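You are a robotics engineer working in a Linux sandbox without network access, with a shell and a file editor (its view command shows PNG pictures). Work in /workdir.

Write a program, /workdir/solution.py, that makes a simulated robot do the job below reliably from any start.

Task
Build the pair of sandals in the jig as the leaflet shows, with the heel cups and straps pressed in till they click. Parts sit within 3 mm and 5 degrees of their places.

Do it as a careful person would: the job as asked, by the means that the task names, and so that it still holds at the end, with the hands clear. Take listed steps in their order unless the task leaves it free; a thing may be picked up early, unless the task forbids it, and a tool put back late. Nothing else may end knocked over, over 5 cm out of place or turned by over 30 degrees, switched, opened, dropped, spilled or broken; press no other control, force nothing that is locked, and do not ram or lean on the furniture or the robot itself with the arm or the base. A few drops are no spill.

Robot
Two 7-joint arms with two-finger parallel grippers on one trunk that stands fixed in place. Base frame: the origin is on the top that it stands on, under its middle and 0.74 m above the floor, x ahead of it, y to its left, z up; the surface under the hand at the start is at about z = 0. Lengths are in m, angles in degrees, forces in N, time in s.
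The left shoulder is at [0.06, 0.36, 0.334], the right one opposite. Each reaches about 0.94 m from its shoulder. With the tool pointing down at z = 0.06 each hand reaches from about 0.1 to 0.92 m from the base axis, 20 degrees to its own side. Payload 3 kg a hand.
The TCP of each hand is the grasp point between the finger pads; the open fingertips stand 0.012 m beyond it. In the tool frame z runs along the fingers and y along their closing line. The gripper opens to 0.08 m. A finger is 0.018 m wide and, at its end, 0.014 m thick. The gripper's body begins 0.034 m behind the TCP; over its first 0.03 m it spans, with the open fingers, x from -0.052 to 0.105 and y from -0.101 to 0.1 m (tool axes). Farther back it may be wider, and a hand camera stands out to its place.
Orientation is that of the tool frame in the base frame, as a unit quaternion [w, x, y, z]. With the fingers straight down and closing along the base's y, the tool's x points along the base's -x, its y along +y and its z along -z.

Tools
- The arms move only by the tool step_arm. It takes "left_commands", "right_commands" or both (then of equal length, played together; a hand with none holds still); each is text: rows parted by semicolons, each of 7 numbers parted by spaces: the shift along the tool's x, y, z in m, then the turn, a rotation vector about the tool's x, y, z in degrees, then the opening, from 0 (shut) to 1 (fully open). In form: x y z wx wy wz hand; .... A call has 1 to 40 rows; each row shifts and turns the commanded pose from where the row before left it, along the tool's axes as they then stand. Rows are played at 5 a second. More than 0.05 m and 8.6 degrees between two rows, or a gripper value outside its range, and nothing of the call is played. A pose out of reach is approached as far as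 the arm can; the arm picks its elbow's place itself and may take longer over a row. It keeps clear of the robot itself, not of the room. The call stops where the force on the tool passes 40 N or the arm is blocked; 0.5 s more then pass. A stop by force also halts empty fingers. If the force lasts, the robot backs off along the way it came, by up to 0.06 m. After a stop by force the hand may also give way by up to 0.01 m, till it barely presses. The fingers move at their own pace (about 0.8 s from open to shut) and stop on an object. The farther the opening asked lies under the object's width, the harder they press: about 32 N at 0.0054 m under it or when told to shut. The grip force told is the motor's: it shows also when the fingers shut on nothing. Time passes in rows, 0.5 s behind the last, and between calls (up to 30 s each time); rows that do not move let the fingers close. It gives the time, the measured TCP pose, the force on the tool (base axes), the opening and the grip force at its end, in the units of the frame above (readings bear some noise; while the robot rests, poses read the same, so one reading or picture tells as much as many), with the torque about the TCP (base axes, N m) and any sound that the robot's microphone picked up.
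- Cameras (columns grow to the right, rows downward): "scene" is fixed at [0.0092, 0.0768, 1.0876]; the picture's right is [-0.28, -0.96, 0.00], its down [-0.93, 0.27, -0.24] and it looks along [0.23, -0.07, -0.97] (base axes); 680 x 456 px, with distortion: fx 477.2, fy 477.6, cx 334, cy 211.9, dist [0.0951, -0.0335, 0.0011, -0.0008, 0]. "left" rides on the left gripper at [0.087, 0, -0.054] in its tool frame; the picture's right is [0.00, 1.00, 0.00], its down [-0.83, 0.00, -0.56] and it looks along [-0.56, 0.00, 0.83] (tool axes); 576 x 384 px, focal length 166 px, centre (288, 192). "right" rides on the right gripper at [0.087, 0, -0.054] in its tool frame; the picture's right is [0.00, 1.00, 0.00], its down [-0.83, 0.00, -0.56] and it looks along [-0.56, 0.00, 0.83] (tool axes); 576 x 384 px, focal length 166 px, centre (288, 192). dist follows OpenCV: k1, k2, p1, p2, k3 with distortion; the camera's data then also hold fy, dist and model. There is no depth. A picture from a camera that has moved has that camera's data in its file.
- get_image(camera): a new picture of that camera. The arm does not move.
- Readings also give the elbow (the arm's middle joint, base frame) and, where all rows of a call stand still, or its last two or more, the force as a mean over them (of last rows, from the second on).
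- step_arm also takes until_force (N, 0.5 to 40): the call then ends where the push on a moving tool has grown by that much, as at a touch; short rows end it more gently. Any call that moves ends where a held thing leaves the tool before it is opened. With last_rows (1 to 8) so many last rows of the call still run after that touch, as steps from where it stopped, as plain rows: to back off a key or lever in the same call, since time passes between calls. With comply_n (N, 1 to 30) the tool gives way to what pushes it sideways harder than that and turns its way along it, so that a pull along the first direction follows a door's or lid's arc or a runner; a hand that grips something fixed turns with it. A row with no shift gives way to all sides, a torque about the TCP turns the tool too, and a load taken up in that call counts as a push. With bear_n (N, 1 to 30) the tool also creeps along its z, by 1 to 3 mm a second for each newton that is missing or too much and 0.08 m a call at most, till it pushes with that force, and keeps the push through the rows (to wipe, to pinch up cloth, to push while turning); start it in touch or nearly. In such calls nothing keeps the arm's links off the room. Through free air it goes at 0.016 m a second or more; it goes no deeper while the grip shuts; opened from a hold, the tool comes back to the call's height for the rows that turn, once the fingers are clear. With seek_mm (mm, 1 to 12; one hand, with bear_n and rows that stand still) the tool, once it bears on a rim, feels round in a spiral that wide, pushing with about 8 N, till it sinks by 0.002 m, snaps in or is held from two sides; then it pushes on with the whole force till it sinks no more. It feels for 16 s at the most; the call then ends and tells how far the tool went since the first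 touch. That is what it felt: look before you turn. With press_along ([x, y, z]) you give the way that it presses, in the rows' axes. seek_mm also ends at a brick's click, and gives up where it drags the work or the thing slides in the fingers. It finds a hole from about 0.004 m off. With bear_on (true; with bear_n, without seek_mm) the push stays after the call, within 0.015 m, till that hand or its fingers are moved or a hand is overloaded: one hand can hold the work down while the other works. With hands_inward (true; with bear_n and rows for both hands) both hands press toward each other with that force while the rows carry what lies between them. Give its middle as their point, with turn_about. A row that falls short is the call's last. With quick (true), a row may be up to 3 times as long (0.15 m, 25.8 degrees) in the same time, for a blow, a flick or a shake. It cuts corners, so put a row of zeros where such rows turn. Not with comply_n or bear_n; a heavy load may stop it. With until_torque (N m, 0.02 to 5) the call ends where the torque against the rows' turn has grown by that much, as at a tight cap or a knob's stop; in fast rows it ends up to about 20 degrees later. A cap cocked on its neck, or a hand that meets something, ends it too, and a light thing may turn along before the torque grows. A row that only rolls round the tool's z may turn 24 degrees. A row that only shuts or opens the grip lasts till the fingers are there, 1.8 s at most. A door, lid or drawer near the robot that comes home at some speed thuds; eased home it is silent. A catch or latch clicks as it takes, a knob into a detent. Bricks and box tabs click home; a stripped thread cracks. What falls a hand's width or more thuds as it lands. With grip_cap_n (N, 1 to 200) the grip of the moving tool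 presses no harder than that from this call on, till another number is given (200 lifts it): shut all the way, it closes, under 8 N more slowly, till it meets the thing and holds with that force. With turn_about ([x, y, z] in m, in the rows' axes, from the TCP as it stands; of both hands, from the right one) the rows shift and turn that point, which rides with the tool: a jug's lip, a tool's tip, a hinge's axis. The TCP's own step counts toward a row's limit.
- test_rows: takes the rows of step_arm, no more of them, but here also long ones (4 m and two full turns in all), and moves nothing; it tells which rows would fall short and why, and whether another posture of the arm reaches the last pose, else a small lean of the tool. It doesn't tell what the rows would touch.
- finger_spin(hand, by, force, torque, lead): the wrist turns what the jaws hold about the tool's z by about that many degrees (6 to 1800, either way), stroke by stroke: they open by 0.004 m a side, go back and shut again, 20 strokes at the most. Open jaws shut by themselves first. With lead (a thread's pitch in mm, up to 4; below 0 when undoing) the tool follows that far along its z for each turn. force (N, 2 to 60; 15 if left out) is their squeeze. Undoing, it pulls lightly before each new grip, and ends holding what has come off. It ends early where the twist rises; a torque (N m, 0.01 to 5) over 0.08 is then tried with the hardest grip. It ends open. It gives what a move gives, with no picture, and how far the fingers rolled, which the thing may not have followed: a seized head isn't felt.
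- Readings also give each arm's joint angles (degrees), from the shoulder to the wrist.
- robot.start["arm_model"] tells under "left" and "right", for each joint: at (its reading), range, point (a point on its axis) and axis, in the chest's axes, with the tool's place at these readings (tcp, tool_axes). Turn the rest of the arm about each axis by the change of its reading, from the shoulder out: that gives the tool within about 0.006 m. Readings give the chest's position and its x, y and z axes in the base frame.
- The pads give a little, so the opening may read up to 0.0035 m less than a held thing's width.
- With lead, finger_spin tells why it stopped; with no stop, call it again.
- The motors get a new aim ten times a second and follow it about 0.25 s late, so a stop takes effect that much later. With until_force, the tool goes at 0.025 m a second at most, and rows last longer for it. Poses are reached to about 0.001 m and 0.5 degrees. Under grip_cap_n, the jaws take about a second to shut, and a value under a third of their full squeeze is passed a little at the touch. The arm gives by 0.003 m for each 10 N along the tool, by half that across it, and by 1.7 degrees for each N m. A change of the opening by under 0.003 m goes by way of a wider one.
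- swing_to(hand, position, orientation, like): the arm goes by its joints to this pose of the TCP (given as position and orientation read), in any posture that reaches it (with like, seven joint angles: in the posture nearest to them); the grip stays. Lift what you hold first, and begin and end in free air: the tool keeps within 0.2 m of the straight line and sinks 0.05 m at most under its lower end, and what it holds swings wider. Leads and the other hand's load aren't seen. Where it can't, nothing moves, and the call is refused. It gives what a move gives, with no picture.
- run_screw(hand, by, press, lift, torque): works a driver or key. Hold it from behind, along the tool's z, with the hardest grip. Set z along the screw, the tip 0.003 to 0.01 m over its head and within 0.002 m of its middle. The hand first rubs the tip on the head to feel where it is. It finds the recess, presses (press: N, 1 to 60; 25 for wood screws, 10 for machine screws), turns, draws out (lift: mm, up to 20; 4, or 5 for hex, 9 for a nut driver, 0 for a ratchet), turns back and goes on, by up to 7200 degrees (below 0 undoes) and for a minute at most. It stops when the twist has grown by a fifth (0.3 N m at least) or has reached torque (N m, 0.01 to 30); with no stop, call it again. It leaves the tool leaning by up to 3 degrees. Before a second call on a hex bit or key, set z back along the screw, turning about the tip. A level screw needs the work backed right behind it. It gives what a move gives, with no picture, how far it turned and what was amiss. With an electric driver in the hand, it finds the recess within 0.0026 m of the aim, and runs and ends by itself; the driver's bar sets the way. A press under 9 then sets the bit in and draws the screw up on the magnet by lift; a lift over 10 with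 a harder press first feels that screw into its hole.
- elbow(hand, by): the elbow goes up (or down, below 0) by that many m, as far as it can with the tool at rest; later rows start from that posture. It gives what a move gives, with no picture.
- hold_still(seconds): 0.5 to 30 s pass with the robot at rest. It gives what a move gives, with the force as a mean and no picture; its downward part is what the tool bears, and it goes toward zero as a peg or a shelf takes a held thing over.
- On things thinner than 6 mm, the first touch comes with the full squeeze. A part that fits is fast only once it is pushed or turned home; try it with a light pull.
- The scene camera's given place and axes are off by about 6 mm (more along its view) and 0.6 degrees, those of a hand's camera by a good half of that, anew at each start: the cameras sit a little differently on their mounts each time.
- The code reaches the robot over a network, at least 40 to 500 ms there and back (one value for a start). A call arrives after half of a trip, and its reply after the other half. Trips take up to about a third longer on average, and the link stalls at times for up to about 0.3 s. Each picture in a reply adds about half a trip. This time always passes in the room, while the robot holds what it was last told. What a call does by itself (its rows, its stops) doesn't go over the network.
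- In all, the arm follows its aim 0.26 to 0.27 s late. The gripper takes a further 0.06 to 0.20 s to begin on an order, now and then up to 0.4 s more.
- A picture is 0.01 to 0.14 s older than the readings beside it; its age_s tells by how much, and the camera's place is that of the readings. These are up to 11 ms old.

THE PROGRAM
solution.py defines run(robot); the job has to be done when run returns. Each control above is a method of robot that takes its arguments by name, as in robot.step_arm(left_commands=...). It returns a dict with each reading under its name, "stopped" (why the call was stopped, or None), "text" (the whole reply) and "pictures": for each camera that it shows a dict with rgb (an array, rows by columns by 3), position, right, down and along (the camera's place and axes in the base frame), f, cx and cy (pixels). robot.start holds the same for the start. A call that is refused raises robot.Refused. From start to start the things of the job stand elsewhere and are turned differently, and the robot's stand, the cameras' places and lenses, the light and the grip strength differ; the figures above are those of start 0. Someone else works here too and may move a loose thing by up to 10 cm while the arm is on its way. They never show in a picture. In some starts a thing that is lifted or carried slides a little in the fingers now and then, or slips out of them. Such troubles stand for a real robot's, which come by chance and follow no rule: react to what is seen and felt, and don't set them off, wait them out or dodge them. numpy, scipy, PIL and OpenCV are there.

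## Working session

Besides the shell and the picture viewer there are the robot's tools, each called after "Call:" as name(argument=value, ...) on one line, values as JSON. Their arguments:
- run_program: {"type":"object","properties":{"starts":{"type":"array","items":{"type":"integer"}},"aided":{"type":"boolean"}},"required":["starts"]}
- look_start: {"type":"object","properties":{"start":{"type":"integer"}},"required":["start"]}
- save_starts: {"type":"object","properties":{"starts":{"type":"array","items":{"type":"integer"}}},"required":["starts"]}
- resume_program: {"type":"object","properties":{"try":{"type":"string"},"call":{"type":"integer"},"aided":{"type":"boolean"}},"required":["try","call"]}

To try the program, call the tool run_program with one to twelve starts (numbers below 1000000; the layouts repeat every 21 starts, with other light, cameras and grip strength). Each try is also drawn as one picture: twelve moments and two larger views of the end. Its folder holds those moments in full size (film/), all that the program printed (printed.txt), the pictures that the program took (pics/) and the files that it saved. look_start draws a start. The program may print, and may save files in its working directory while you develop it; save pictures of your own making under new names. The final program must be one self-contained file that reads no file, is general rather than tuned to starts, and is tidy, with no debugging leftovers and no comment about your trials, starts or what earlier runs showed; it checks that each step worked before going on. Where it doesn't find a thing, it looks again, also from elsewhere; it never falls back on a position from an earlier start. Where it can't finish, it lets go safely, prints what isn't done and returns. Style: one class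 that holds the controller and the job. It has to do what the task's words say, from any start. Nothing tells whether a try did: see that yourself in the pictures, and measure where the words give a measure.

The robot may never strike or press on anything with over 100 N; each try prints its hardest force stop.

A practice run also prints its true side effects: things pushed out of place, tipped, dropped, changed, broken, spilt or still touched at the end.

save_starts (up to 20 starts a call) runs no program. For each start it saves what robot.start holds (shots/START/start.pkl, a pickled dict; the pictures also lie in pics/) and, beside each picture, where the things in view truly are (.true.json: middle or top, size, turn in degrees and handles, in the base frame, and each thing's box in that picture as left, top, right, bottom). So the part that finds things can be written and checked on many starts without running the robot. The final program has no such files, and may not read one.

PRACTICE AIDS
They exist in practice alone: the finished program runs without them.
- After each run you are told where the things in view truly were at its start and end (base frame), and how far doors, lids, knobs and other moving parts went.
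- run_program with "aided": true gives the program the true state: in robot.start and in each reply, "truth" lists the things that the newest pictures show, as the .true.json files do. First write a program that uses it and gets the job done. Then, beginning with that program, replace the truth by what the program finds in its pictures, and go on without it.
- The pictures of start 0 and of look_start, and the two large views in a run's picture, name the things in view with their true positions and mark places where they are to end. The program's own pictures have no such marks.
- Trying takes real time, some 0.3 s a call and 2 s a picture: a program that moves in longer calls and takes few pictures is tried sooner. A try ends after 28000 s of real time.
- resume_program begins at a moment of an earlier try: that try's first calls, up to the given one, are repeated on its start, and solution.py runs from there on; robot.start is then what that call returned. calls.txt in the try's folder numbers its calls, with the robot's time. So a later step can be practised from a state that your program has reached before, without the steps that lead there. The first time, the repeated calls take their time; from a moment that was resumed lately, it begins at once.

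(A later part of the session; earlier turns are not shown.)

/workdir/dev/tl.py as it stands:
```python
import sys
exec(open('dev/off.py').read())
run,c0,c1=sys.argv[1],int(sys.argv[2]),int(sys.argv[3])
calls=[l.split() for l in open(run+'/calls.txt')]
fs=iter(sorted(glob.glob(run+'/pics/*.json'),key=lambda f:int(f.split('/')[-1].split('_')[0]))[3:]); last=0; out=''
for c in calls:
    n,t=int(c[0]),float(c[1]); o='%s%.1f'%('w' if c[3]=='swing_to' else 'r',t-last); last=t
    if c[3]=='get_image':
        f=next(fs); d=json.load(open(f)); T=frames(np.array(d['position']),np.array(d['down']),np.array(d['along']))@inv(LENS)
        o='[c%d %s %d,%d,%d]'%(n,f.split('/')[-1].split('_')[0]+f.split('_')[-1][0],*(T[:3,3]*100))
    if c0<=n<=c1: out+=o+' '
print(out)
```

Call:
run_program(starts=[31,32,33,34,35,36,37,38,39,40,41])

```text
start 31: the program ran to its end; ended at 1041 s after 616 calls; force stops 0; side effects: none; picture: runs/044_start31/film.png
truly, at the start (base frame, m): left sandal outsole middle [0.412, 0.265, 0.02], turned 0.0 degrees; left sandal midsole middle [0.412, 0.07, 0.022], turned 0.0 degrees; left sandal footbed middle [0.412, 0.168, 0.02], turned 0.0 degrees; heel cushion middle [0.252, 0.045, 0.021], turned -90.0 degrees; right sandal outsole middle [0.412, -0.486, 0.02], turned 0.0 degrees; right sandal midsole middle [0.412, -0.291, 0.022], turned 0.0 degrees; right sandal footbed middle [0.412, -0.388, 0.02], turned 0.0 degrees; heel cushion middle [0.252, -0.265, 0.021], turned -90.0 degrees; heel cup middle [0.175, 0.179, 0.025], turned -90.0 degrees; instep strap middle [0.167, 0.037, 0.01], turned -15.0 degrees; toe strap middle [0.176, 0.285, 0.01], turned -85.0 degrees; heel cup middle [0.153, -0.095, 0.025],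 turned -85.0 degrees; instep strap middle [0.253, -0.591, 0.01], turned 121.0 degrees; toe strap middle [0.166, -0.483, 0.023], turned -52.0 degrees; sandal leaflet middle [0.637, -0.11, 0.133], turned -90.0 degrees; sandal jig middle [0.367, -0.11, 0.03], turned -90.0 degrees
truly, at the end (base frame, m): left sandal outsole middle [0.367, -0.057, 0.024], turned 0.0 degrees; left sandal midsole middle [0.366, -0.057, 0.032], turned 0.0 degrees; left sandal footbed middle [0.366, -0.057, 0.039], turned 0.0 degrees; heel cushion middle [0.304, -0.057, 0.04], turned 70.0 degrees; right sandal outsole middle [0.367, -0.162, 0.024], turned 0.0 degrees; right sandal midsole middle [0.367, -0.162, 0.032], turned 0.0 degrees; right sandal footbed middle [0.367, -0.162, 0.039], turned 0.0 degrees; heel cushion middle [0.304, -0.162, 0.04], turned -89.0 degrees; heel cup middle [0.301, -0.058, 0.048], turned 0.0 degrees; instep strap middle [0.378, -0.053, 0.053], turned 0.0 degrees; toe strap middle [0.419, -0.058, 0.047], turned 0.0 degrees; heel cup middle [0.301, -0.162, 0.048], turned -1.0 degrees; instep strap middle [0.378, -0.166, 0.053], turned 179.0 degrees; toe strap middle [0.419, -0.161, 0.047], turned -1.0 degrees
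Both outsoles are in place.
Both midsoles are in place.
Both footbeds are in place.
Both cushions are in place.
Both heel cups are in place.
Both instep straps are in place.
Both toe straps are in place.
Both sandals are built.

start 32: the program ran to its end; ended at 1083 s after 694 calls; force stops 0; side effects: none; picture: runs/044_start32/film.png
truly, at the start (base frame, m): left sandal outsole middle [0.412, 0.465, 0.02], turned 0.0 degrees; left sandal midsole middle [0.412, 0.27, 0.022], turned 0.0 degrees; left sandal footbed middle [0.412, 0.368, 0.02], turned 0.0 degrees; heel cushion middle [0.252, 0.245, 0.021], turned -90.0 degrees; right sandal outsole middle [0.412, -0.286, 0.02], turned 0.0 degrees; right sandal midsole middle [0.412, -0.091, 0.022], turned 0.0 degrees; right sandal footbed middle [0.412, -0.188, 0.02], turned 0.0 degrees; heel cushion middle [0.252, -0.065, 0.021], turned -90.0 degrees; heel cup middle [0.184, 0.415, 0.025], turned 166.0 degrees; instep strap middle [0.182, 0.112, 0.01], turned 14.0 degrees; toe strap middle [0.225, 0.565, 0.023], turned 67.0 degrees; heel cup middle [0.174, -0.076, 0.025], turned 12.0 degrees; instep strap middle [0.155, -0.241, 0.01], turned 144.0 degrees; toe strap middle [0.138, -0.166, 0.01], turned 175.0 degrees; sandal leaflet middle [0.646, 0.099, 0.133], turned -89.0 degrees; sandal jig middle [0.367, 0.09, 0.03], turned -90.0 degrees
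truly, at the end (base frame, m): left sandal outsole middle [0.367, 0.143, 0.024], turned 0.0 degrees; left sandal midsole middle [0.367, 0.143, 0.032], turned 0.0 degrees; left sandal footbed middle [0.367, 0.143, 0.039], turned 0.0 degrees; heel cushion middle [0.304, 0.142, 0.04], turned -167.0 degrees; right sandal outsole middle [0.367, 0.037, 0.024], turned 0.0 degrees; right sandal midsole middle [0.367, 0.037, 0.032], turned 0.0 degrees; right sandal footbed middle [0.367, 0.037, 0.039], turned 0.0 degrees; heel cushion middle [0.304, 0.037, 0.04], turned -110.0 degrees; heel cup middle [0.3, 0.143, 0.048], turned 0.0 degrees; instep strap middle [0.378, 0.147, 0.053], turned -1.0 degrees; toe strap middle [0.419, 0.142, 0.047], turned 1.0 degrees; heel cup middle [0.301, 0.037, 0.048], turned 0.0 degrees; instep strap middle [0.378, 0.033, 0.053], turned 180.0 degrees; toe strap middle [0.419, 0.038, 0.047], turned 0.0 degrees
Both outsoles are in place.
Both midsoles are in place.
Both footbeds are in place.
Both cushions are in place.
Both heel cups are in place.
Both instep straps are in place.
Both toe straps are in place.
Both sandals are built.

start 33: the program ran to its end; ended at 1040 s after 718 calls; force stops 0; side effects: none; picture: runs/044_start33/film.png
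truly, at the start (base frame, m): left sandal outsole middle [0.412, 0.465, 0.02], turned 0.0 degrees; left sandal midsole middle [0.412, 0.27, 0.022], turned 0.0 degrees; left sandal footbed middle [0.412, 0.368, 0.02], turned 0.0 degrees; heel cushion middle [0.252, 0.245, 0.021], turned -90.0 degrees; right sandal outsole middle [0.412, -0.286, 0.02], turned 0.0 degrees; right sandal midsole middle [0.412, -0.091, 0.022], turned 0.0 degrees; right sandal footbed middle [0.412, -0.188, 0.02], turned 0.0 degrees; instep strap middle [0.18, 0.335, 0.01], turned -130.0 degrees; toe strap middle [0.159, 0.487, 0.023], turned -14.0 degrees; instep strap middle [0.191, -0.263, 0.02], turned 0.0 degrees; toe strap middle [0.154, -0.065, 0.023], turned 36.0 degrees; sandal leaflet middle [0.637, 0.09, 0.133], turned -90.0 degrees; sandal jig middle [0.367, 0.09, 0.03], turned -90.0 degrees; sandal board middle [0.367, 0.09, 0.015], turned -90.0 degrees
truly, at the end (base frame, m): left sandal outsole middle [0.368, 0.143, 0.024], turned 0.0 degrees; left sandal midsole middle [0.368, 0.142, 0.032], turned 1.0 degrees; left sandal footbed middle [0.368, 0.142, 0.039], turned 1.0 degrees; heel cushion middle [0.305, 0.14, 0.04], turned -91.0 degrees; right sandal outsole middle [0.368, 0.037, 0.024], turned 0.0 degrees; right sandal midsole middle [0.367, 0.038, 0.032], turned 0.0 degrees; right sandal footbed middle [0.367, 0.037, 0.039], turned -1.0 degrees; heel cushion middle [0.304, 0.038, 0.04], turned -92.0 degrees; heel cup middle [0.301, 0.142, 0.048], turned 0.0 degrees; instep strap middle [0.379, 0.147, 0.053], turned 1.0 degrees; toe strap middle [0.419, 0.142, 0.047], turned -180.0 degrees; heel cup middle [0.301, 0.038, 0.048], turned -1.0 degrees; instep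 strap middle [0.379, 0.034, 0.053], turned 0.0 degrees; toe strap middle [0.42, 0.039, 0.047], turned 0.0 degrees
Trying again: the outsole slipped out of the left hand.
Trying again: the outsole slipped out of the right hand.
Both outsoles are in place.
Both midsoles are in place.
Both footbeds are in place.
Both cushions are in place.
Trying again: the left arm found no way to its goal.
Both heel cups are in place.
Trying again: the instep strap is not where it was.
Both instep straps are in place.
Both toe straps are in place.
Both sandals are built.

start 34: the program ran to its end; ended at 1068 s after 758 calls; force stops 0; side effects: none; picture: runs/044_start34/film.png
truly, at the start (base frame, m): left sandal outsole middle [0.412, 0.465, 0.02], turned 0.0 degrees; left sandal midsole middle [0.412, 0.27, 0.022], turned 0.0 degrees; left sandal footbed middle [0.412, 0.368, 0.02], turned 0.0 degrees; heel cushion middle [0.252, 0.245, 0.021], turned -90.0 degrees; right sandal outsole middle [0.412, -0.286, 0.02], turned 0.0 degrees; right sandal midsole middle [0.412, -0.091, 0.022], turned 0.0 degrees; right sandal footbed middle [0.412, -0.188, 0.02], turned 0.0 degrees; heel cushion middle [0.252, -0.065, 0.021], turned -90.0 degrees; heel cup middle [0.251, 0.32, 0.036], turned 0.0 degrees; instep strap middle [0.195, 0.134, 0.015], turned 0.0 degrees; toe strap middle [0.189, 0.299, 0.023], turned 28.0 degrees; heel cup middle [0.233, -0.367, 0.025], turned -129.0 degrees; instep strap middle [0.157, -0.113, 0.01], turned 124.0 degrees; toe strap middle [0.191, -0.005, 0.023], turned 30.0 degrees; sandal leaflet middle [0.639, 0.101, 0.133], turned -91.0 degrees; sandal jig middle [0.367, 0.09, 0.03], turned -90.0 degrees
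truly, at the end (base frame, m): left sandal outsole middle [0.368, 0.141, 0.024], turned 1.0 degrees; left sandal midsole middle [0.368, 0.142, 0.032], turned 1.0 degrees; left sandal footbed middle [0.368, 0.142, 0.039], turned 1.0 degrees; heel cushion middle [0.305, 0.14, 0.04], turned -69.0 degrees; right sandal outsole middle [0.368, 0.037, 0.024], turned 0.0 degrees; right sandal midsole middle [0.368, 0.037, 0.032], turned 0.0 degrees; right sandal footbed middle [0.368, 0.037, 0.039], turned 1.0 degrees; heel cushion middle [0.305, 0.036, 0.04], turned 111.0 degrees; heel cup middle [0.302, 0.14, 0.048], turned 0.0 degrees; instep strap middle [0.379, 0.146, 0.053], turned -179.0 degrees; toe strap middle [0.42, 0.141, 0.047], turned 1.0 degrees; heel cup middle [0.301, 0.037, 0.048], turned 1.0 degrees; instep strap middle [0.379, 0.033, 0.053], turned 1.0 degrees; toe strap middle [0.419, 0.038, 0.047], turned -179.0 degrees
Trying again: the outsole slipped out of the right hand.
Both outsoles are in place.
Both midsoles are in place.
Trying again: the footbed slipped out of the left hand.
Both footbeds are in place.
Trying again: the cushion slipped out of the left hand.
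Trying again: the left arm did not get where it was sent (stopped (left hand): the held thing left the tool; the commanded pose is now the measured one).
Both cushions are in place.
Both heel cups are in place.
Both instep straps are in place.
Both toe straps are in place.
Both sandals are built.

start 35: the program ran to its end; ended at 1043 s after 685 calls; force stops 0; side effects: none; picture: runs/044_start35/film.png
truly, at the start (base frame, m): left sandal outsole middle [0.412, 0.265, 0.02], turned 0.0 degrees; left sandal midsole middle [0.412, 0.07, 0.022], turned 0.0 degrees; left sandal footbed middle [0.412, 0.168, 0.02], turned 0.0 degrees; heel cushion middle [0.252, 0.045, 0.021], turned -90.0 degrees; right sandal outsole middle [0.412, -0.485, 0.02], turned 0.0 degrees; right sandal midsole middle [0.412, -0.29, 0.022], turned 0.0 degrees; right sandal footbed middle [0.412, -0.388, 0.02], turned 0.0 degrees; heel cushion middle [0.252, -0.265, 0.021], turned -90.0 degrees; heel cup middle [0.152, 0.081, 0.025], turned -148.0 degrees; instep strap middle [0.183, -0.071, 0.01], turned -86.0 degrees; toe strap middle [0.214, 0.355, 0.023], turned 114.0 degrees; heel cup middle [0.194, -0.202, 0.025], turned 142.0 degrees; instep strap middle [0.239, -0.565, 0.03], turned -41.0 degrees; toe strap middle [0.178, -0.544, 0.023], turned 11.0 degrees; sandal leaflet middle [0.637, -0.11, 0.133], turned -90.0 degrees; sandal jig middle [0.367, -0.11, 0.03], turned -90.0 degrees
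truly, at the end (base frame, m): left sandal outsole middle [0.368, -0.058, 0.024], turned 0.0 degrees; left sandal midsole middle [0.368, -0.058, 0.032], turned 0.0 degrees; left sandal footbed middle [0.368, -0.058, 0.039], turned 0.0 degrees; heel cushion middle [0.305, -0.059, 0.04], turned 71.0 degrees; right sandal outsole middle [0.367, -0.163, 0.024], turned 0.0 degrees; right sandal midsole middle [0.367, -0.162, 0.032], turned 0.0 degrees; right sandal footbed middle [0.367, -0.162, 0.039], turned 0.0 degrees; heel cushion middle [0.303, -0.163, 0.04], turned -88.0 degrees; heel cup middle [0.301, -0.059, 0.048], turned 0.0 degrees; instep strap middle [0.379, -0.054, 0.053], turned 0.0 degrees; toe strap middle [0.42, -0.059, 0.047], turned 0.0 degrees; heel cup middle [0.3, -0.162, 0.048], turned 0.0 degrees; instep strap middle [0.378, -0.167, 0.053], turned 0.0 degrees; toe strap middle [0.418, -0.161, 0.047], turned -180.0 degrees
Both outsoles are in place.
Both midsoles are in place.
Both footbeds are in place.
Both cushions are in place.
Both heel cups are in place.
Both instep straps are in place.
Trying again: the toe strap could not be handed over.
Both toe straps are in place.
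Both sandals are built.

start 36: the program ran to its end; ended at 1045 s after 689 calls; force stops 0; side effects: none; picture: runs/044_start36/film.png
truly, at the start (base frame, m): left sandal outsole middle [0.412, 0.365, 0.02], turned 0.0 degrees; left sandal midsole middle [0.412, 0.17, 0.022], turned 0.0 degrees; left sandal footbed middle [0.412, 0.268, 0.02], turned 0.0 degrees; heel cushion middle [0.252, 0.145, 0.021], turned -90.0 degrees; right sandal outsole middle [0.412, -0.386, 0.02], turned 0.0 degrees; right sandal midsole middle [0.412, -0.191, 0.022], turned 0.0 degrees; right sandal footbed middle [0.412, -0.288, 0.02], turned 0.0 degrees; heel cushion middle [0.252, -0.165, 0.021], turned -90.0 degrees; toe strap middle [0.164, 0.262, 0.023], turned -42.0 degrees; heel cup middle [0.181, -0.295, 0.02], turned -109.0 degrees; instep strap middle [0.176, -0.112, 0.01], turned -63.0 degrees; toe strap middle [0.181, -0.178, 0.023], turned -30.0 degrees; sandal leaflet middle [0.637, -0.01, 0.133], turned -90.0 degrees; sandal jig middle [0.367, -0.01, 0.03], turned -90.0 degrees; sandal board middle [0.367, -0.01, 0.015], turned -90.0 degrees; white sock tub middle [0.267, 0.682, 0.023], turned -90.0 degrees
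truly, at the end (base frame, m): left sandal outsole middle [0.367, 0.043, 0.024], turned 0.0 degrees; left sandal midsole middle [0.367, 0.043, 0.032], turned 0.0 degrees; left sandal footbed middle [0.368, 0.043, 0.039], turned 0.0 degrees; heel cushion middle [0.304, 0.042, 0.04], turned -87.0 degrees; right sandal outsole middle [0.367, -0.063, 0.024], turned 0.0 degrees; right sandal midsole middle [0.367, -0.062, 0.032], turned 0.0 degrees; right sandal footbed middle [0.367, -0.062, 0.039], turned 0.0 degrees; heel cushion middle [0.304, -0.061, 0.04], turned -92.0 degrees; heel cup middle [0.301, 0.043, 0.048], turned 1.0 degrees; instep strap middle [0.379, 0.047, 0.053], turned 1.0 degrees; toe strap middle [0.419, 0.041, 0.047], turned 0.0 degrees; heel cup middle [0.301, -0.062, 0.048], turned 0.0 degrees; instep strap middle [0.378, -0.066, 0.053], turned 0.0 degrees; toe strap middle [0.419, -0.061, 0.047], turned 0.0 degrees
Both outsoles are in place.
Both midsoles are in place.
Both footbeds are in place.
Both cushions are in place.
Trying again: the right arm finds no way back.
Trying again: the right arm finds no way back.
Trying again: the right arm finds no way back.
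Both heel cups are in place.
Both instep straps are in place.
Both toe straps are in place.
Both sandals are built.

start 37: the program ran to its end; ended at 956 s after 585 calls; force stops 0; side effects: none; picture: runs/044_start37/film.png
truly, at the start (base frame, m): left sandal outsole middle [0.412, 0.415, 0.02], turned 0.0 degrees; left sandal midsole middle [0.412, 0.22, 0.022], turned 0.0 degrees; left sandal footbed middle [0.412, 0.318, 0.02], turned 0.0 degrees; heel cushion middle [0.252, 0.195, 0.021], turned -90.0 degrees; right sandal outsole middle [0.412, -0.335, 0.02], turned 0.0 degrees; right sandal midsole middle [0.412, -0.14, 0.022], turned 0.0 degrees; right sandal footbed middle [0.412, -0.238, 0.02], turned 0.0 degrees; heel cushion middle [0.252, -0.115, 0.021], turned -90.0 degrees; heel cup middle [0.176, 0.157, 0.025], turned 166.0 degrees; instep strap middle [0.165, 0.058, 0.01], turned 87.0 degrees; toe strap middle [0.183, 0.383, 0.023], turned 34.0 degrees; heel cup middle [0.443, -0.416, 0.025], turned 113.0 degrees; instep strap middle [0.224, -0.395, 0.011], turned -122.0 degrees; toe strap middle [0.149, -0.164, 0.023], turned -54.0 degrees; sandal leaflet middle [0.641, -0.013, 0.133], turned -88.0 degrees; sandal jig middle [0.367, 0.04, 0.03], turned -90.0 degrees
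truly, at the end (base frame, m): left sandal outsole middle [0.367, 0.092, 0.024], turned 0.0 degrees; left sandal midsole middle [0.366, 0.093, 0.032], turned 0.0 degrees; left sandal footbed middle [0.366, 0.093, 0.039], turned 0.0 degrees; heel cushion middle [0.303, 0.091, 0.04], turned -71.0 degrees; right sandal outsole middle [0.366, -0.012, 0.024], turned 0.0 degrees; right sandal midsole middle [0.367, -0.012, 0.032], turned 0.0 degrees; right sandal footbed middle [0.367, -0.012, 0.039], turned 0.0 degrees; heel cushion middle [0.304, -0.012, 0.04], turned -110.0 degrees; heel cup middle [0.301, 0.091, 0.048], turned -1.0 degrees; instep strap middle [0.378, 0.096, 0.053], turned 0.0 degrees; toe strap middle [0.419, 0.091, 0.047], turned 0.0 degrees; heel cup middle [0.3, -0.012, 0.048], turned 0.0 degrees; instep strap middle [0.377, -0.016, 0.053], turned 180.0 degrees; toe strap middle [0.418, -0.011, 0.047], turned 0.0 degrees
Both outsoles are in place.
Both midsoles are in place.
Both footbeds are in place.
Both cushions are in place.
Both heel cups are in place.
Both instep straps are in place.
Both toe straps are in place.
Both sandals are built.

start 38: the program ran to its end; ended at 1052 s after 671 calls; force stops 0; side effects: none; picture: runs/044_start38/film.png
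truly, at the start (base frame, m): left sandal outsole middle [0.412, 0.265, 0.02], turned 0.0 degrees; left sandal midsole middle [0.412, 0.07, 0.022], turned 0.0 degrees; left sandal footbed middle [0.412, 0.168, 0.02], turned 0.0 degrees; heel cushion middle [0.252, 0.045, 0.021], turned -90.0 degrees; right sandal outsole middle [0.412, -0.486, 0.02], turned 0.0 degrees; right sandal midsole middle [0.412, -0.291, 0.022], turned 0.0 degrees; right sandal footbed middle [0.412, -0.388, 0.02], turned 0.0 degrees; heel cushion middle [0.252, -0.265, 0.021], turned -90.0 degrees; heel cup middle [0.205, -0.167, 0.028], turned -178.0 degrees; instep strap middle [0.14, 0.024, 0.01], turned -41.0 degrees; toe strap middle [0.155, 0.187, 0.023], turned 124.0 degrees; heel cup middle [0.414, -0.581, 0.025], turned 161.0 degrees; instep strap middle [0.276, -0.589, 0.01], turned 114.0 degrees; toe strap middle [0.169, -0.466, 0.01], turned 72.0 degrees; sandal leaflet middle [0.643, -0.097, 0.133], turned -89.0 degrees; sandal jig middle [0.367, -0.11, 0.03], turned -90.0 degrees
truly, at the end (base frame, m): left sandal outsole middle [0.367, -0.058, 0.024], turned 0.0 degrees; left sandal midsole middle [0.367, -0.057, 0.032], turned 0.0 degrees; left sandal footbed middle [0.367, -0.058, 0.039], turned 0.0 degrees; heel cushion middle [0.304, -0.059, 0.04], turned -90.0 degrees; right sandal outsole middle [0.367, -0.163, 0.024], turned 0.0 degrees; right sandal midsole middle [0.366, -0.162, 0.032], turned 0.0 degrees; right sandal footbed middle [0.366, -0.162, 0.039], turned 0.0 degrees; heel cushion middle [0.303, -0.162, 0.04], turned -93.0 degrees; heel cup middle [0.301, -0.058, 0.048], turned 0.0 degrees; instep strap middle [0.378, -0.054, 0.053], turned 1.0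 degrees; toe strap middle [0.419, -0.06, 0.047], turned 180.0 degrees; heel cup middle [0.3, -0.162, 0.048], turned 0.0 degrees; instep strap middle [0.378, -0.167, 0.053], turned 0.0 degrees; toe strap middle [0.418, -0.162, 0.047], turned 0.0 degrees
Trying again: the outsole slipped out of the right hand.
Both outsoles are in place.
Both midsoles are in place.
Both footbeds are in place.
Both cushions are in place.
Both heel cups are in place.
Both instep straps are in place.
Trying again: the right arm found no way to its goal.
Trying again: the right arm found no way to its goal.
Both toe straps are in place.
Both sandals are built.

start 39: the program ran to its end; ended at 995 s after 644 calls; force stops 0; side effects: none; picture: runs/044_start39/film.png
truly, at the start (base frame, m): left sandal outsole middle [0.412, 0.265, 0.02], turned 0.0 degrees; left sandal midsole middle [0.412, 0.07, 0.022], turned 0.0 degrees; left sandal footbed middle [0.412, 0.168, 0.02], turned 0.0 degrees; heel cushion middle [0.252, 0.045, 0.021], turned -90.0 degrees; right sandal outsole middle [0.412, -0.485, 0.02], turned 0.0 degrees; right sandal midsole middle [0.412, -0.29, 0.022], turned 0.0 degrees; right sandal footbed middle [0.412, -0.388, 0.02], turned 0.0 degrees; heel cushion middle [0.252, -0.265, 0.021], turned -90.0 degrees; instep strap middle [0.228, 0.341, 0.011], turned 79.0 degrees; toe strap middle [0.349, 0.346, 0.023], turned 119.0 degrees; heel cup middle [0.179, -0.085, 0.025], turned -106.0 degrees; instep strap middle [0.306, -0.567, 0.015], turned 111.0 degrees; toe strap middle [0.136, -0.517, 0.01], turned 97.0 degrees; sandal leaflet middle [0.641, -0.003, 0.133], turned -89.0 degrees; sandal jig middle [0.367, -0.11, 0.03], turned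 -90.0 degrees; sandal board middle [0.367, -0.11, 0.015], turned -90.0 degrees
truly, at the end (base frame, m): left sandal outsole middle [0.367, -0.057, 0.024], turned 0.0 degrees; left sandal midsole middle [0.368, -0.057, 0.032], turned 0.0 degrees; left sandal footbed middle [0.368, -0.057, 0.039], turned 0.0 degrees; heel cushion middle [0.304, -0.058, 0.04], turned 53.0 degrees; right sandal outsole middle [0.367, -0.162, 0.024], turned 0.0 degrees; right sandal midsole middle [0.367, -0.162, 0.032], turned 0.0 degrees; right sandal footbed middle [0.367, -0.162, 0.039], turned 0.0 degrees; heel cushion middle [0.304, -0.16, 0.04], turned -90.0 degrees; heel cup middle [0.301, -0.162, 0.048], turned 0.0 degrees; instep strap middle [0.379, -0.053, 0.053], turned 179.0 degrees; toe strap middle [0.419, -0.059, 0.047], turned 0.0 degrees; heel cup middle [0.301, -0.058, 0.048], turned 0.0 degrees; instep strap middle [0.378, -0.166, 0.053], turned 180.0 degrees; toe strap middle [0.419, -0.161, 0.047], turned -180.0 degrees
Both outsoles are in place.
Both midsoles are in place.
Both footbeds are in place.
Both cushions are in place.
Both heel cups are in place.
Both instep straps are in place.
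Both toe straps are in place.
Both sandals are built.

start 40: the program ran to its end; ended at 1145 s after 729 calls; force stops 0; side effects: none; picture: runs/044_start40/film.png
truly, at the start (base frame, m): left sandal outsole middle [0.362, 0.365, 0.02], turned 0.0 degrees; left sandal midsole middle [0.362, 0.17, 0.022], turned 0.0 degrees; left sandal footbed middle [0.362, 0.268, 0.02], turned 0.0 degrees; heel cushion middle [0.202, 0.145, 0.021], turned -90.0 degrees; right sandal outsole middle [0.362, -0.386, 0.02], turned 0.0 degrees; right sandal midsole middle [0.362, -0.191, 0.022], turned 0.0 degrees; right sandal footbed middle [0.362, -0.288, 0.02], turned 0.0 degrees; heel cushion middle [0.202, -0.165, 0.021], turned -90.0 degrees; heel cup middle [0.201, 0.22, 0.036], turned 0.0 degrees; instep strap middle [0.153, 0.122, 0.015], turned 38.0 degrees; toe strap middle [0.121, 0.228, 0.01], turned 150.0 degrees; heel cup middle [0.222, -0.464, 0.025], turned 90.0 degrees; instep strap middle [0.121, -0.116, 0.01], turned 99.0 degrees; toe strap middle [0.11, -0.196, 0.023], turned -112.0 degrees; sandal leaflet middle [0.586, -0.149, 0.133], turned -90.0 degrees; sandal jig middle [0.317, -0.01, 0.03], turned -90.0 degrees
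truly, at the end (base frame, m): left sandal outsole middle [0.317, 0.042, 0.024], turned 0.0 degrees; left sandal midsole middle [0.317, 0.043, 0.032], turned 0.0 degrees; left sandal footbed middle [0.316, 0.042, 0.039], turned 0.0 degrees; heel cushion middle [0.252, 0.042, 0.04], turned -70.0 degrees; right sandal outsole middle [0.317, -0.063, 0.024], turned 1.0 degrees; right sandal midsole middle [0.317, -0.064, 0.032], turned 0.0 degrees; right sandal footbed middle [0.318, -0.063, 0.039], turned 1.0 degrees; heel cushion middle [0.255, -0.064, 0.04], turned -68.0 degrees; heel cup middle [0.25, 0.042, 0.048], turned 0.0 degrees; instep strap middle [0.328, 0.046, 0.053], turned 0.0 degrees; toe strap middle [0.369, 0.04, 0.047], turned -180.0 degrees; heel cup middle [0.251, -0.064, 0.048], turned 0.0 degrees; instep strap middle [0.329, -0.067, 0.053], turned 1.0 degrees; toe strap middle [0.369, -0.061, 0.047], turned 1.0 degrees
Both outsoles are in place.
Both midsoles are in place.
Both footbeds are in place.
Both cushions are in place.
Trying again: the right arm found no way to its goal.
Both heel cups are in place.
Both instep straps are in place.
Trying again: the toe strap could not be handed over.
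Both toe straps are in place.
Both sandals are built.

start 41: the program ran to its end; ended at 1398 s after 771 calls; force stops 0; side effects: none; picture: runs/044_start41/film.png
truly, at the start (base frame, m): left sandal outsole middle [0.412, 0.315, 0.02], turned 0.0 degrees; left sandal midsole middle [0.412, 0.12, 0.022], turned 0.0 degrees; left sandal footbed middle [0.412, 0.218, 0.02], turned 0.0 degrees; heel cushion middle [0.252, 0.095, 0.021], turned -90.0 degrees; right sandal outsole middle [0.412, -0.435, 0.02], turned 0.0 degrees; right sandal midsole middle [0.412, -0.24, 0.022], turned 0.0 degrees; right sandal footbed middle [0.412, -0.338, 0.02], turned 0.0 degrees; heel cushion middle [0.252, -0.215, 0.021], turned -90.0 degrees; heel cup middle [0.171, 0.269, 0.025], turned 147.0 degrees; instep strap middle [0.178, 0.13, 0.011], turned -2.0 degrees; toe strap middle [0.172, 0.367, 0.023], turned -161.0 degrees; instep strap middle [0.161, -0.126, 0.01], turned -56.0 degrees; sandal leaflet middle [0.642, -0.063, 0.133], turned -90.0 degrees; sandal jig middle [0.367, -0.06, 0.03], turned -90.0 degrees; sandal board middle [0.367, -0.06, 0.015], turned -90.0 degrees
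truly, at the end (base frame, m): left sandal outsole middle [0.366, -0.008, 0.024], turned 0.0 degrees; left sandal midsole middle [0.366, -0.007, 0.032], turned 0.0 degrees; left sandal footbed middle [0.366, -0.008, 0.039], turned 0.0 degrees; heel cushion middle [0.303, -0.008, 0.04], turned -71.0 degrees; right sandal outsole middle [0.366, -0.113, 0.024], turned 0.0 degrees; right sandal midsole middle [0.367, -0.112, 0.032], turned 0.0 degrees; right sandal footbed middle [0.366, -0.112, 0.039], turned 0.0 degrees; heel cushion middle [0.303, -0.111, 0.04], turned -72.0 degrees; heel cup middle [0.3, -0.008, 0.048], turned 0.0 degrees; instep strap middle [0.178, 0.13, 0.011], turned -4.0 degrees; toe strap middle [0.172, 0.367, 0.023], turned -161.0 degrees; heel cup middle [0.195, -0.39, 0.02], turned 180.0 degrees; instep strap middle [0.161, -0.126, 0.01], turned -56.0 degrees; toe strap middle [0.418, -0.511, 0.023], turned 113.0 degrees
Both outsoles are in place.
Both midsoles are in place.
Both footbeds are in place.
Both cushions are in place.
Trying again: the fingers met something on their way to the heel cup.
Trying again: the fingers met something on their way to the heel cup.
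Trying again: the fingers met something on their way to the heel cup.
Trying again: the fingers met something on their way to the heel cup.
Trying again: the fingers met something on their way to the heel cup.
Trying again: the fingers met something on their way to the heel cup.
Trying again: the fingers met something on their way to the heel cup.
Trying again: the fingers met something on their way to the heel cup.
Trying again: the fingers met something on their way to the heel cup.
Trying again: the fingers met something on their way to the heel cup.
Trying again: the fingers met something on their way to the heel cup.
Trying again: the fingers met something on their way to the heel cup.
Trying again: the fingers met something on their way to the heel cup.
Trying again: the fingers met something on their way to the heel cup.
Trying again: the fingers met something on their way to the heel cup.
Trying again: the fingers met something on their way to the heel cup.
Trying again: the fingers met something on their way to the heel cup.
Trying again: the fingers met something on their way to the heel cup.
Trying again: the fingers met something on their way to the heel cup.
Trying again: the fingers met something on their way to the heel cup.
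Trying again: the fingers met something on their way to the heel cup.
Trying again: the fingers met something on their way to the heel cup.
Trying again: the fingers met something on their way to the heel cup.
Trying again: the fingers met something on their way to the heel cup.
Trying again: the fingers met something on their way to the heel cup.
Trying again: the fingers met something on their way to the heel cup.
Trying again: the fingers met something on their way to the heel cup.
Trying again: the fingers met something on their way to the heel cup.
Trying again: the fingers met something on their way to the heel cup.
Trying again: the fingers met something on their way to the heel cup.
Trying again: the fingers met something on their way to the heel cup.
Trying again: the fingers met something on their way to the heel cup.
Stopped: the right heel cup would not go home.
Not done: right heel cup, left instep strap, right instep strap, left toe strap, right toe strap.
```

```bash
cd /workdir; export OMP_NUM_THREADS=1 OPENBLAS_NUM_THREADS=1; python3 dev/tl.py runs/044_start41 330 520; cat dev/sheet.py; cat dev/mont.py
```

```text
r1.7 r2.0 r2.4 [c333 377r 17,26,10] w4.7 w1.8 w3.3 w1.2 [c338 382l 40,-4,14] [c339 383l 40,-4,14] [c340 384r 29,0,9] w1.6 [c342 386l 40,-4,14] [c343 387r 29,0,8] r5.4 r2.1 r1.3 r2.2 [c348 393l 40,-4,14] [c349 394r 28,0,9] w2.4 w3.1 w3.3 [c353 398r 27,-39,9] w3.2 [c355 400r 24,-40,12] r7.5 w1.6 w2.5 [c359 404r 20,-43,6] w1.3 r2.1 r1.2 r2.2 w2.0 w1.8 [c366 412r 25,-42,9] w2.5 [c368 414r 27,-32,11] r7.1 w1.4 w2.2 w2.2 [c373 419r 20,-43,6] w1.3 r2.1 r1.2 r2.2 w1.7 [c379 426r 26,-41,9] w3.3 [c381 428r 22,-41,13] r7.3 w1.6 w2.7 [c385 432r 20,-43,6] w1.3 w1.0 w1.0 r2.3 r1.2 r2.4 w2.5 w1.3 [c394 441r 27,-42,10] w2.7 [c396 444r 23,-45,12] r7.1 w2.9 w1.9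 [c400 448r 20,-43,6] w1.3 r2.1 r1.2 r2.2 w2.1 [c406 454r 26,-44,9] w2.1 [c408 456r 28,-31,11] r11.7 w1.3 w2.1 w2.1 [c413 462r 20,-43,6] w1.3 r2.3 r1.2 r2.2 w2.7 w1.3 [c420 469r 25,-39,9] w3.3 [c422 471r 24,-39,11] r6.7 w1.6 w2.4 [c426 475r 20,-43,6] w1.2 r2.0 r1.2 r2.2 w2.0 w1.7 [c433 483r 25,-42,9] w3.1 [c435 485r 28,-32,11] r6.8 w1.3 w3.3 [c439 489r 20,-43,6] w1.3 r2.1 r1.2 r2.4 w1.8 [c445 495r 26,-44,10] w1.9 [c447 497r 26,-34,10] r6.9 w1.3 w2.5 [c451 502r 20,-43,6] w1.2 w1.0 w1.0 r1.9 r1.2 r2.2 w1.9 [c459 510r 25,-43,9] w1.8 [c461 512r 30,-36,10] r7.2 w1.3 w2.4 [c465 516r 20,-43,6] w1.3 r2.1 r1.2 r2.2 w2.3 w1.3 [c472 523r 28,-38,9] w1.5 w2.5 w2.5 [c476 528r 21,-41,11] r7.1 w3.2 w1.8 [c480 532r 20,-43,6] w1.3 w1.1 r2.3 r1.4 r2.4 w2.1 w1.4 [c488 540r 24,-44,9] w1.6 w2.3 [c491 543r 25,-32,13] r7.1 w1.4 w2.8 [c495 548r 20,-43,6] w1.3 r2.0 r1.2 r2.4 w2.3 w1.4 [c502 555r 27,-41,9] w2.5 [c504 557r 27,-31,12] r7.2 w1.2 w2.7 [c508 561r 20,-43,6] w1.3 r2.0 r1.2 r2.2 w1.6 [c514 567r 24,-47,9] w2.4 [c516 569r 26,-29,10] r7.6 w2.3 [c519 573r 20,-43,6] w1.3 
import sys,glob,cv2,json,numpy as np
run,t0,t1,out=sys.argv[1],float(sys.argv[2]),float(sys.argv[3]),sys.argv[4]; step=int(sys.argv[5]) if len(sys.argv)>5 else 1; cols=int(sys.argv[6]) if len(sys.argv)>6 else 5
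calls=[l.split() for l in open(run+'/calls.txt')]; gi=[(int(c[0]),float(c[1])) for c in calls if c[3]=='get_image']
fs=sorted(glob.glob(run+'/pics/*.png'),key=lambda f:int(f.split('/')[-1].split('_')[0]))[3:]
ims=[]
for f,(c,t) in list(zip(fs,gi)):
    if t0<=t<=t1:
        w=1600//cols; im=cv2.resize(cv2.imread(f),(w,w*2//3),interpolation=cv2.INTER_AREA); im=(255*(im/255.)**.75).astype(np.uint8); cv2.putText(im,'%s c%d %ds'%(f.split('/')[-1][:-4],c,t),(3,14),0,.45,(0,255,255),1); ims.append(im)
ims=ims[::step][:30]; print(len(fs),len(gi),len(ims))
while len(ims)%cols: ims.append(ims[0]*0)
cv2.imwrite(out,np.vstack([np.hstack(ims[i:i+cols]) for i in range(0,len(ims),cols)]))
import sys,pickle,cv2,numpy as np
def load(f):
    if f.endswith('.pkl'):
        d=pickle.load(open(f,'rb')); return (d['pic'] if 'pic' in d else d['view'])['rgb'][...,::-1].copy()
    return cv2.imread(f)
def grid(ims,out,cols=2):
    H=max(i.shape[0] for i in ims);W=max(i.shape[1] for i in ims)
    ims=[cv2.copyMakeBorder(i,0,H-i.shape[0],0,W-i.shape[1],cv2.BORDER_CONSTANT) for i in ims]
    while len(ims)%cols: ims.append(np.zeros_like(ims[0]))
    cv2.imwrite(out,np.vstack([np.hstack(ims[i:i+cols]) for i in range(0,len(ims),cols)]))
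def mont(fs,out,cols=2,scale=1.0,crop=None):
    ims=[]
    for f in fs:
        im=load(f)
        if crop: im=im[crop[1]:crop[3],crop[0]:crop[2]]
        im=cv2.resize(im,None,fx=scale,fy=scale,interpolation=cv2.INTER_CUBIC)
        cv2.putText(im,f.split('/')[-1][:-4],(4,16),0,0.55,(0,255,255),1)
        ims.append(im)
    grid(ims,out,cols)
if __name__=='__main__':
    a=sys.argv
    crop=None
    if a[4].startswith('c='): crop=[int(v) for v in a.pop(4)[2:].split(',')]
    mont(a[4:],a[1],int(a[2]),float(a[3]),crop)
```

View /workdir/runs/044_start41/film.png

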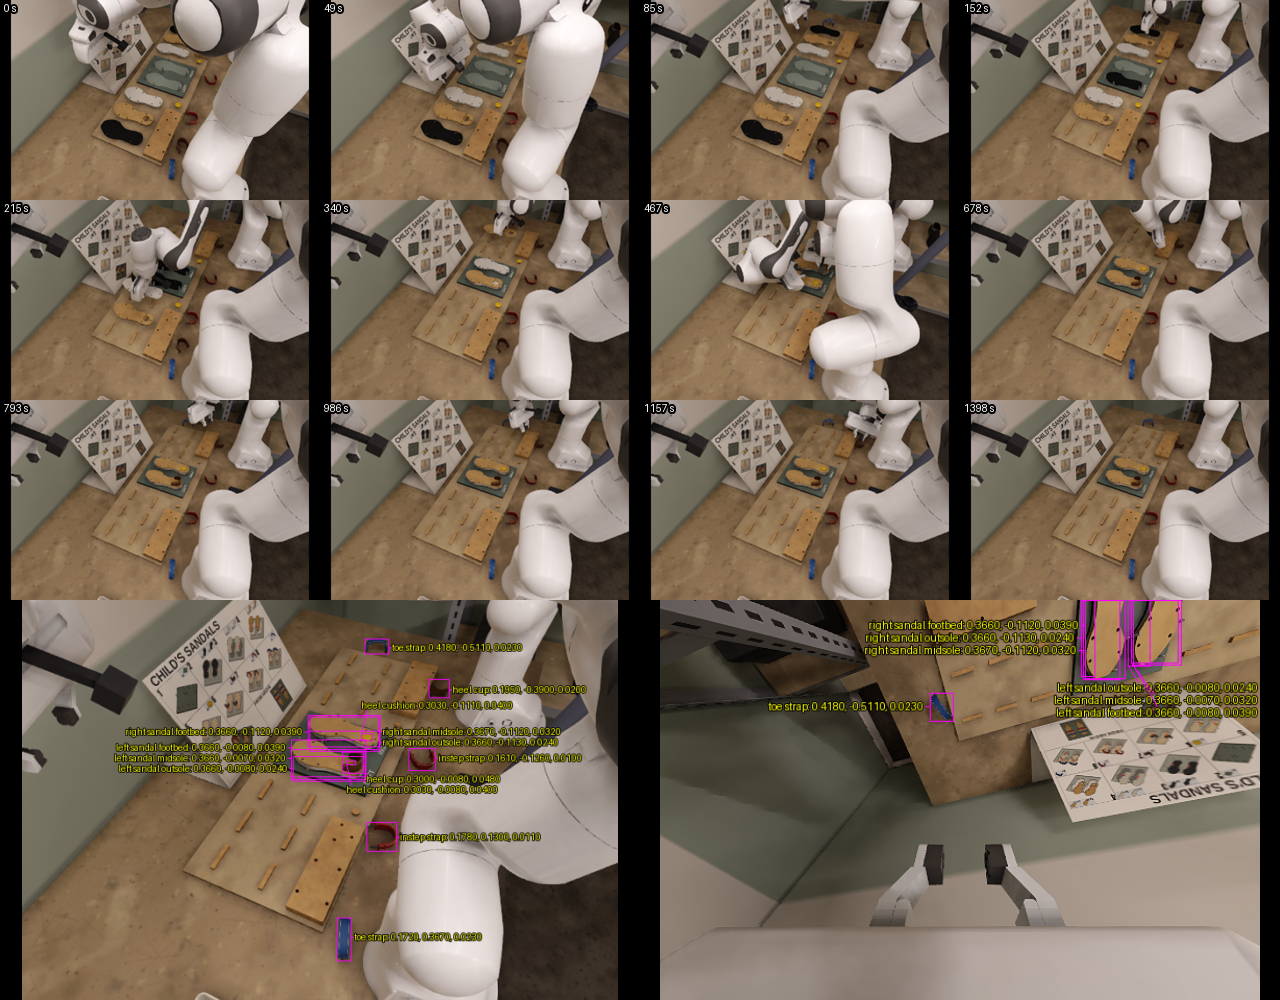

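```bash
cd /workdir; P=runs/044_start41/pics; python3 dev/mont.py v/a.png 2 1.35 $P/398_right.png $P/400_right.png $P/404_right.png $P/414_right.png; cat dev/off.py | head -60
```

```text
# offline harness
import sys,glob,pickle,time,os
sys.path.insert(0,'dev')
exec(''.join(open(f).read() for f in sorted(glob.glob('src/*.py'))))
from mont import grid
np.set_printoptions(precision=2,suppress=True,linewidth=170)
def get_models():
    st=max(os.path.getmtime('src/10_things.py'),os.path.getmtime('src/00_head.py'))
    if os.path.exists('/tmp/models.pkl') and os.path.getmtime('/tmp/models.pkl')>st: return pickle.load(open('/tmp/models.pkl','rb'))
    m=make_models(); pickle.dump(m,open('/tmp/models.pkl','wb')); return m
def loadv(f):
    d=pickle.load(open(f,'rb')); v=SimpleNamespace(**d['view']); v.rgb=v.rgb.astype(np.float32); v.masks={}
    if 'covers' not in vars(v): v.covers=np.full(v.rgb.shape[:2],np.inf,np.float32)
    v.d=d; v.name=f.split('/')[-1][:-4]; return v
def loadall(run,pat): return [loadv(f) for f in sorted(glob.glob('%s/%s.pkl'%(run,pat)))]
RUNS=sorted(glob.glob('runs/01[34]_*'))
def draw(v,items,S=3,half=60,centre=None,gamma=.7,text=''):
    if centre is None: centre=apply(items[0][1],items[0][0].middle[None])[0]
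    if half: 
        u0=np.clip(np.round(project(v,np.array(centre))).astype(int)-half,0,v.size-2*half); im=v.rgb[u0[1]:u0[1]+2*half,u0[0]:u0[0]+2*half,::-1]
    else: u0=np.zeros(2); im=v.rgb[...,::-1]
    im=cv2.resize((255*(np.clip(im,0,255)/255.)**gamma).astype(np.uint8),None,fx=S,fy=S,interpolation=cv2.INTER_CUBIC)
    for model,pose in items:
        for q in (outline(v,model,pose)[2]-u0+.5)*S-.5: cv2.circle(im,tuple(np.round(q*16).astype(int)),9,(0,255,0),-1,cv2.LINE_AA,4)
    cv2.putText(im,text,(3,14),0,.45,(0,255,255),1)
    return im
import json
def pic(f,mount=np.zeros(6)):
    d=json.load(open(f[:-4]+'.json')); d['rgb']=cv2.imread(f)[...,::-1].copy()
    v=make_view(d,(),f.split('_')[-1][:-4]); v.pose=v.given@nudge(np.array(mount)); v.name=f.split('/')[-1][:-4]; return v
def load_state(f):
    global make_models
    ms=get_models(); mm=make_models; make_models=lambda: ms
    s=SandalMaker(SimpleNamespace(Refused=KeyError,start=pickle.load(open('shots/0/start.pkl','rb')))); make_models=mm
    keep=pickle.load(open(f,'rb'))
    for p,k in zip(s.parts,keep.pop('parts')):
        k.pop('failures', 0); vars(p).update(k)
    r=keep.pop('readings',None); vars(s).update(keep)
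    if r: s.state.update(r)
    else:
        for h in HANDS: put(s,h,READY)
    s.note=lambda *a,**k: print(*a)
    return s
def put(s,h,q):
    t=forward(h,q)[0]; x,y,z,w=Rotation.from_matrix(t[:3,:3]).as_quat()
    s.state.update({h+'_joint angles':list(q),h+'_position':list(t[:3,3]),h+'_orientation':[w,x,y,z]}); s.aim[h]=t
def loadf(f):
    d=pickle.load(open(f,'rb')); vs=[]
    for v in d['views']:
        v=SimpleNamespace(**v); v.rgb=v.rgb.astype(np.float32); v.masks={}; v.covers=np.full(v.rgb.shape[:2],np.inf,np.float32); vs.append(v)
    return d,vs
def loadcal(f):
    d,vs=loadf(f)
    return d,vs[:10],vs[10:]
```

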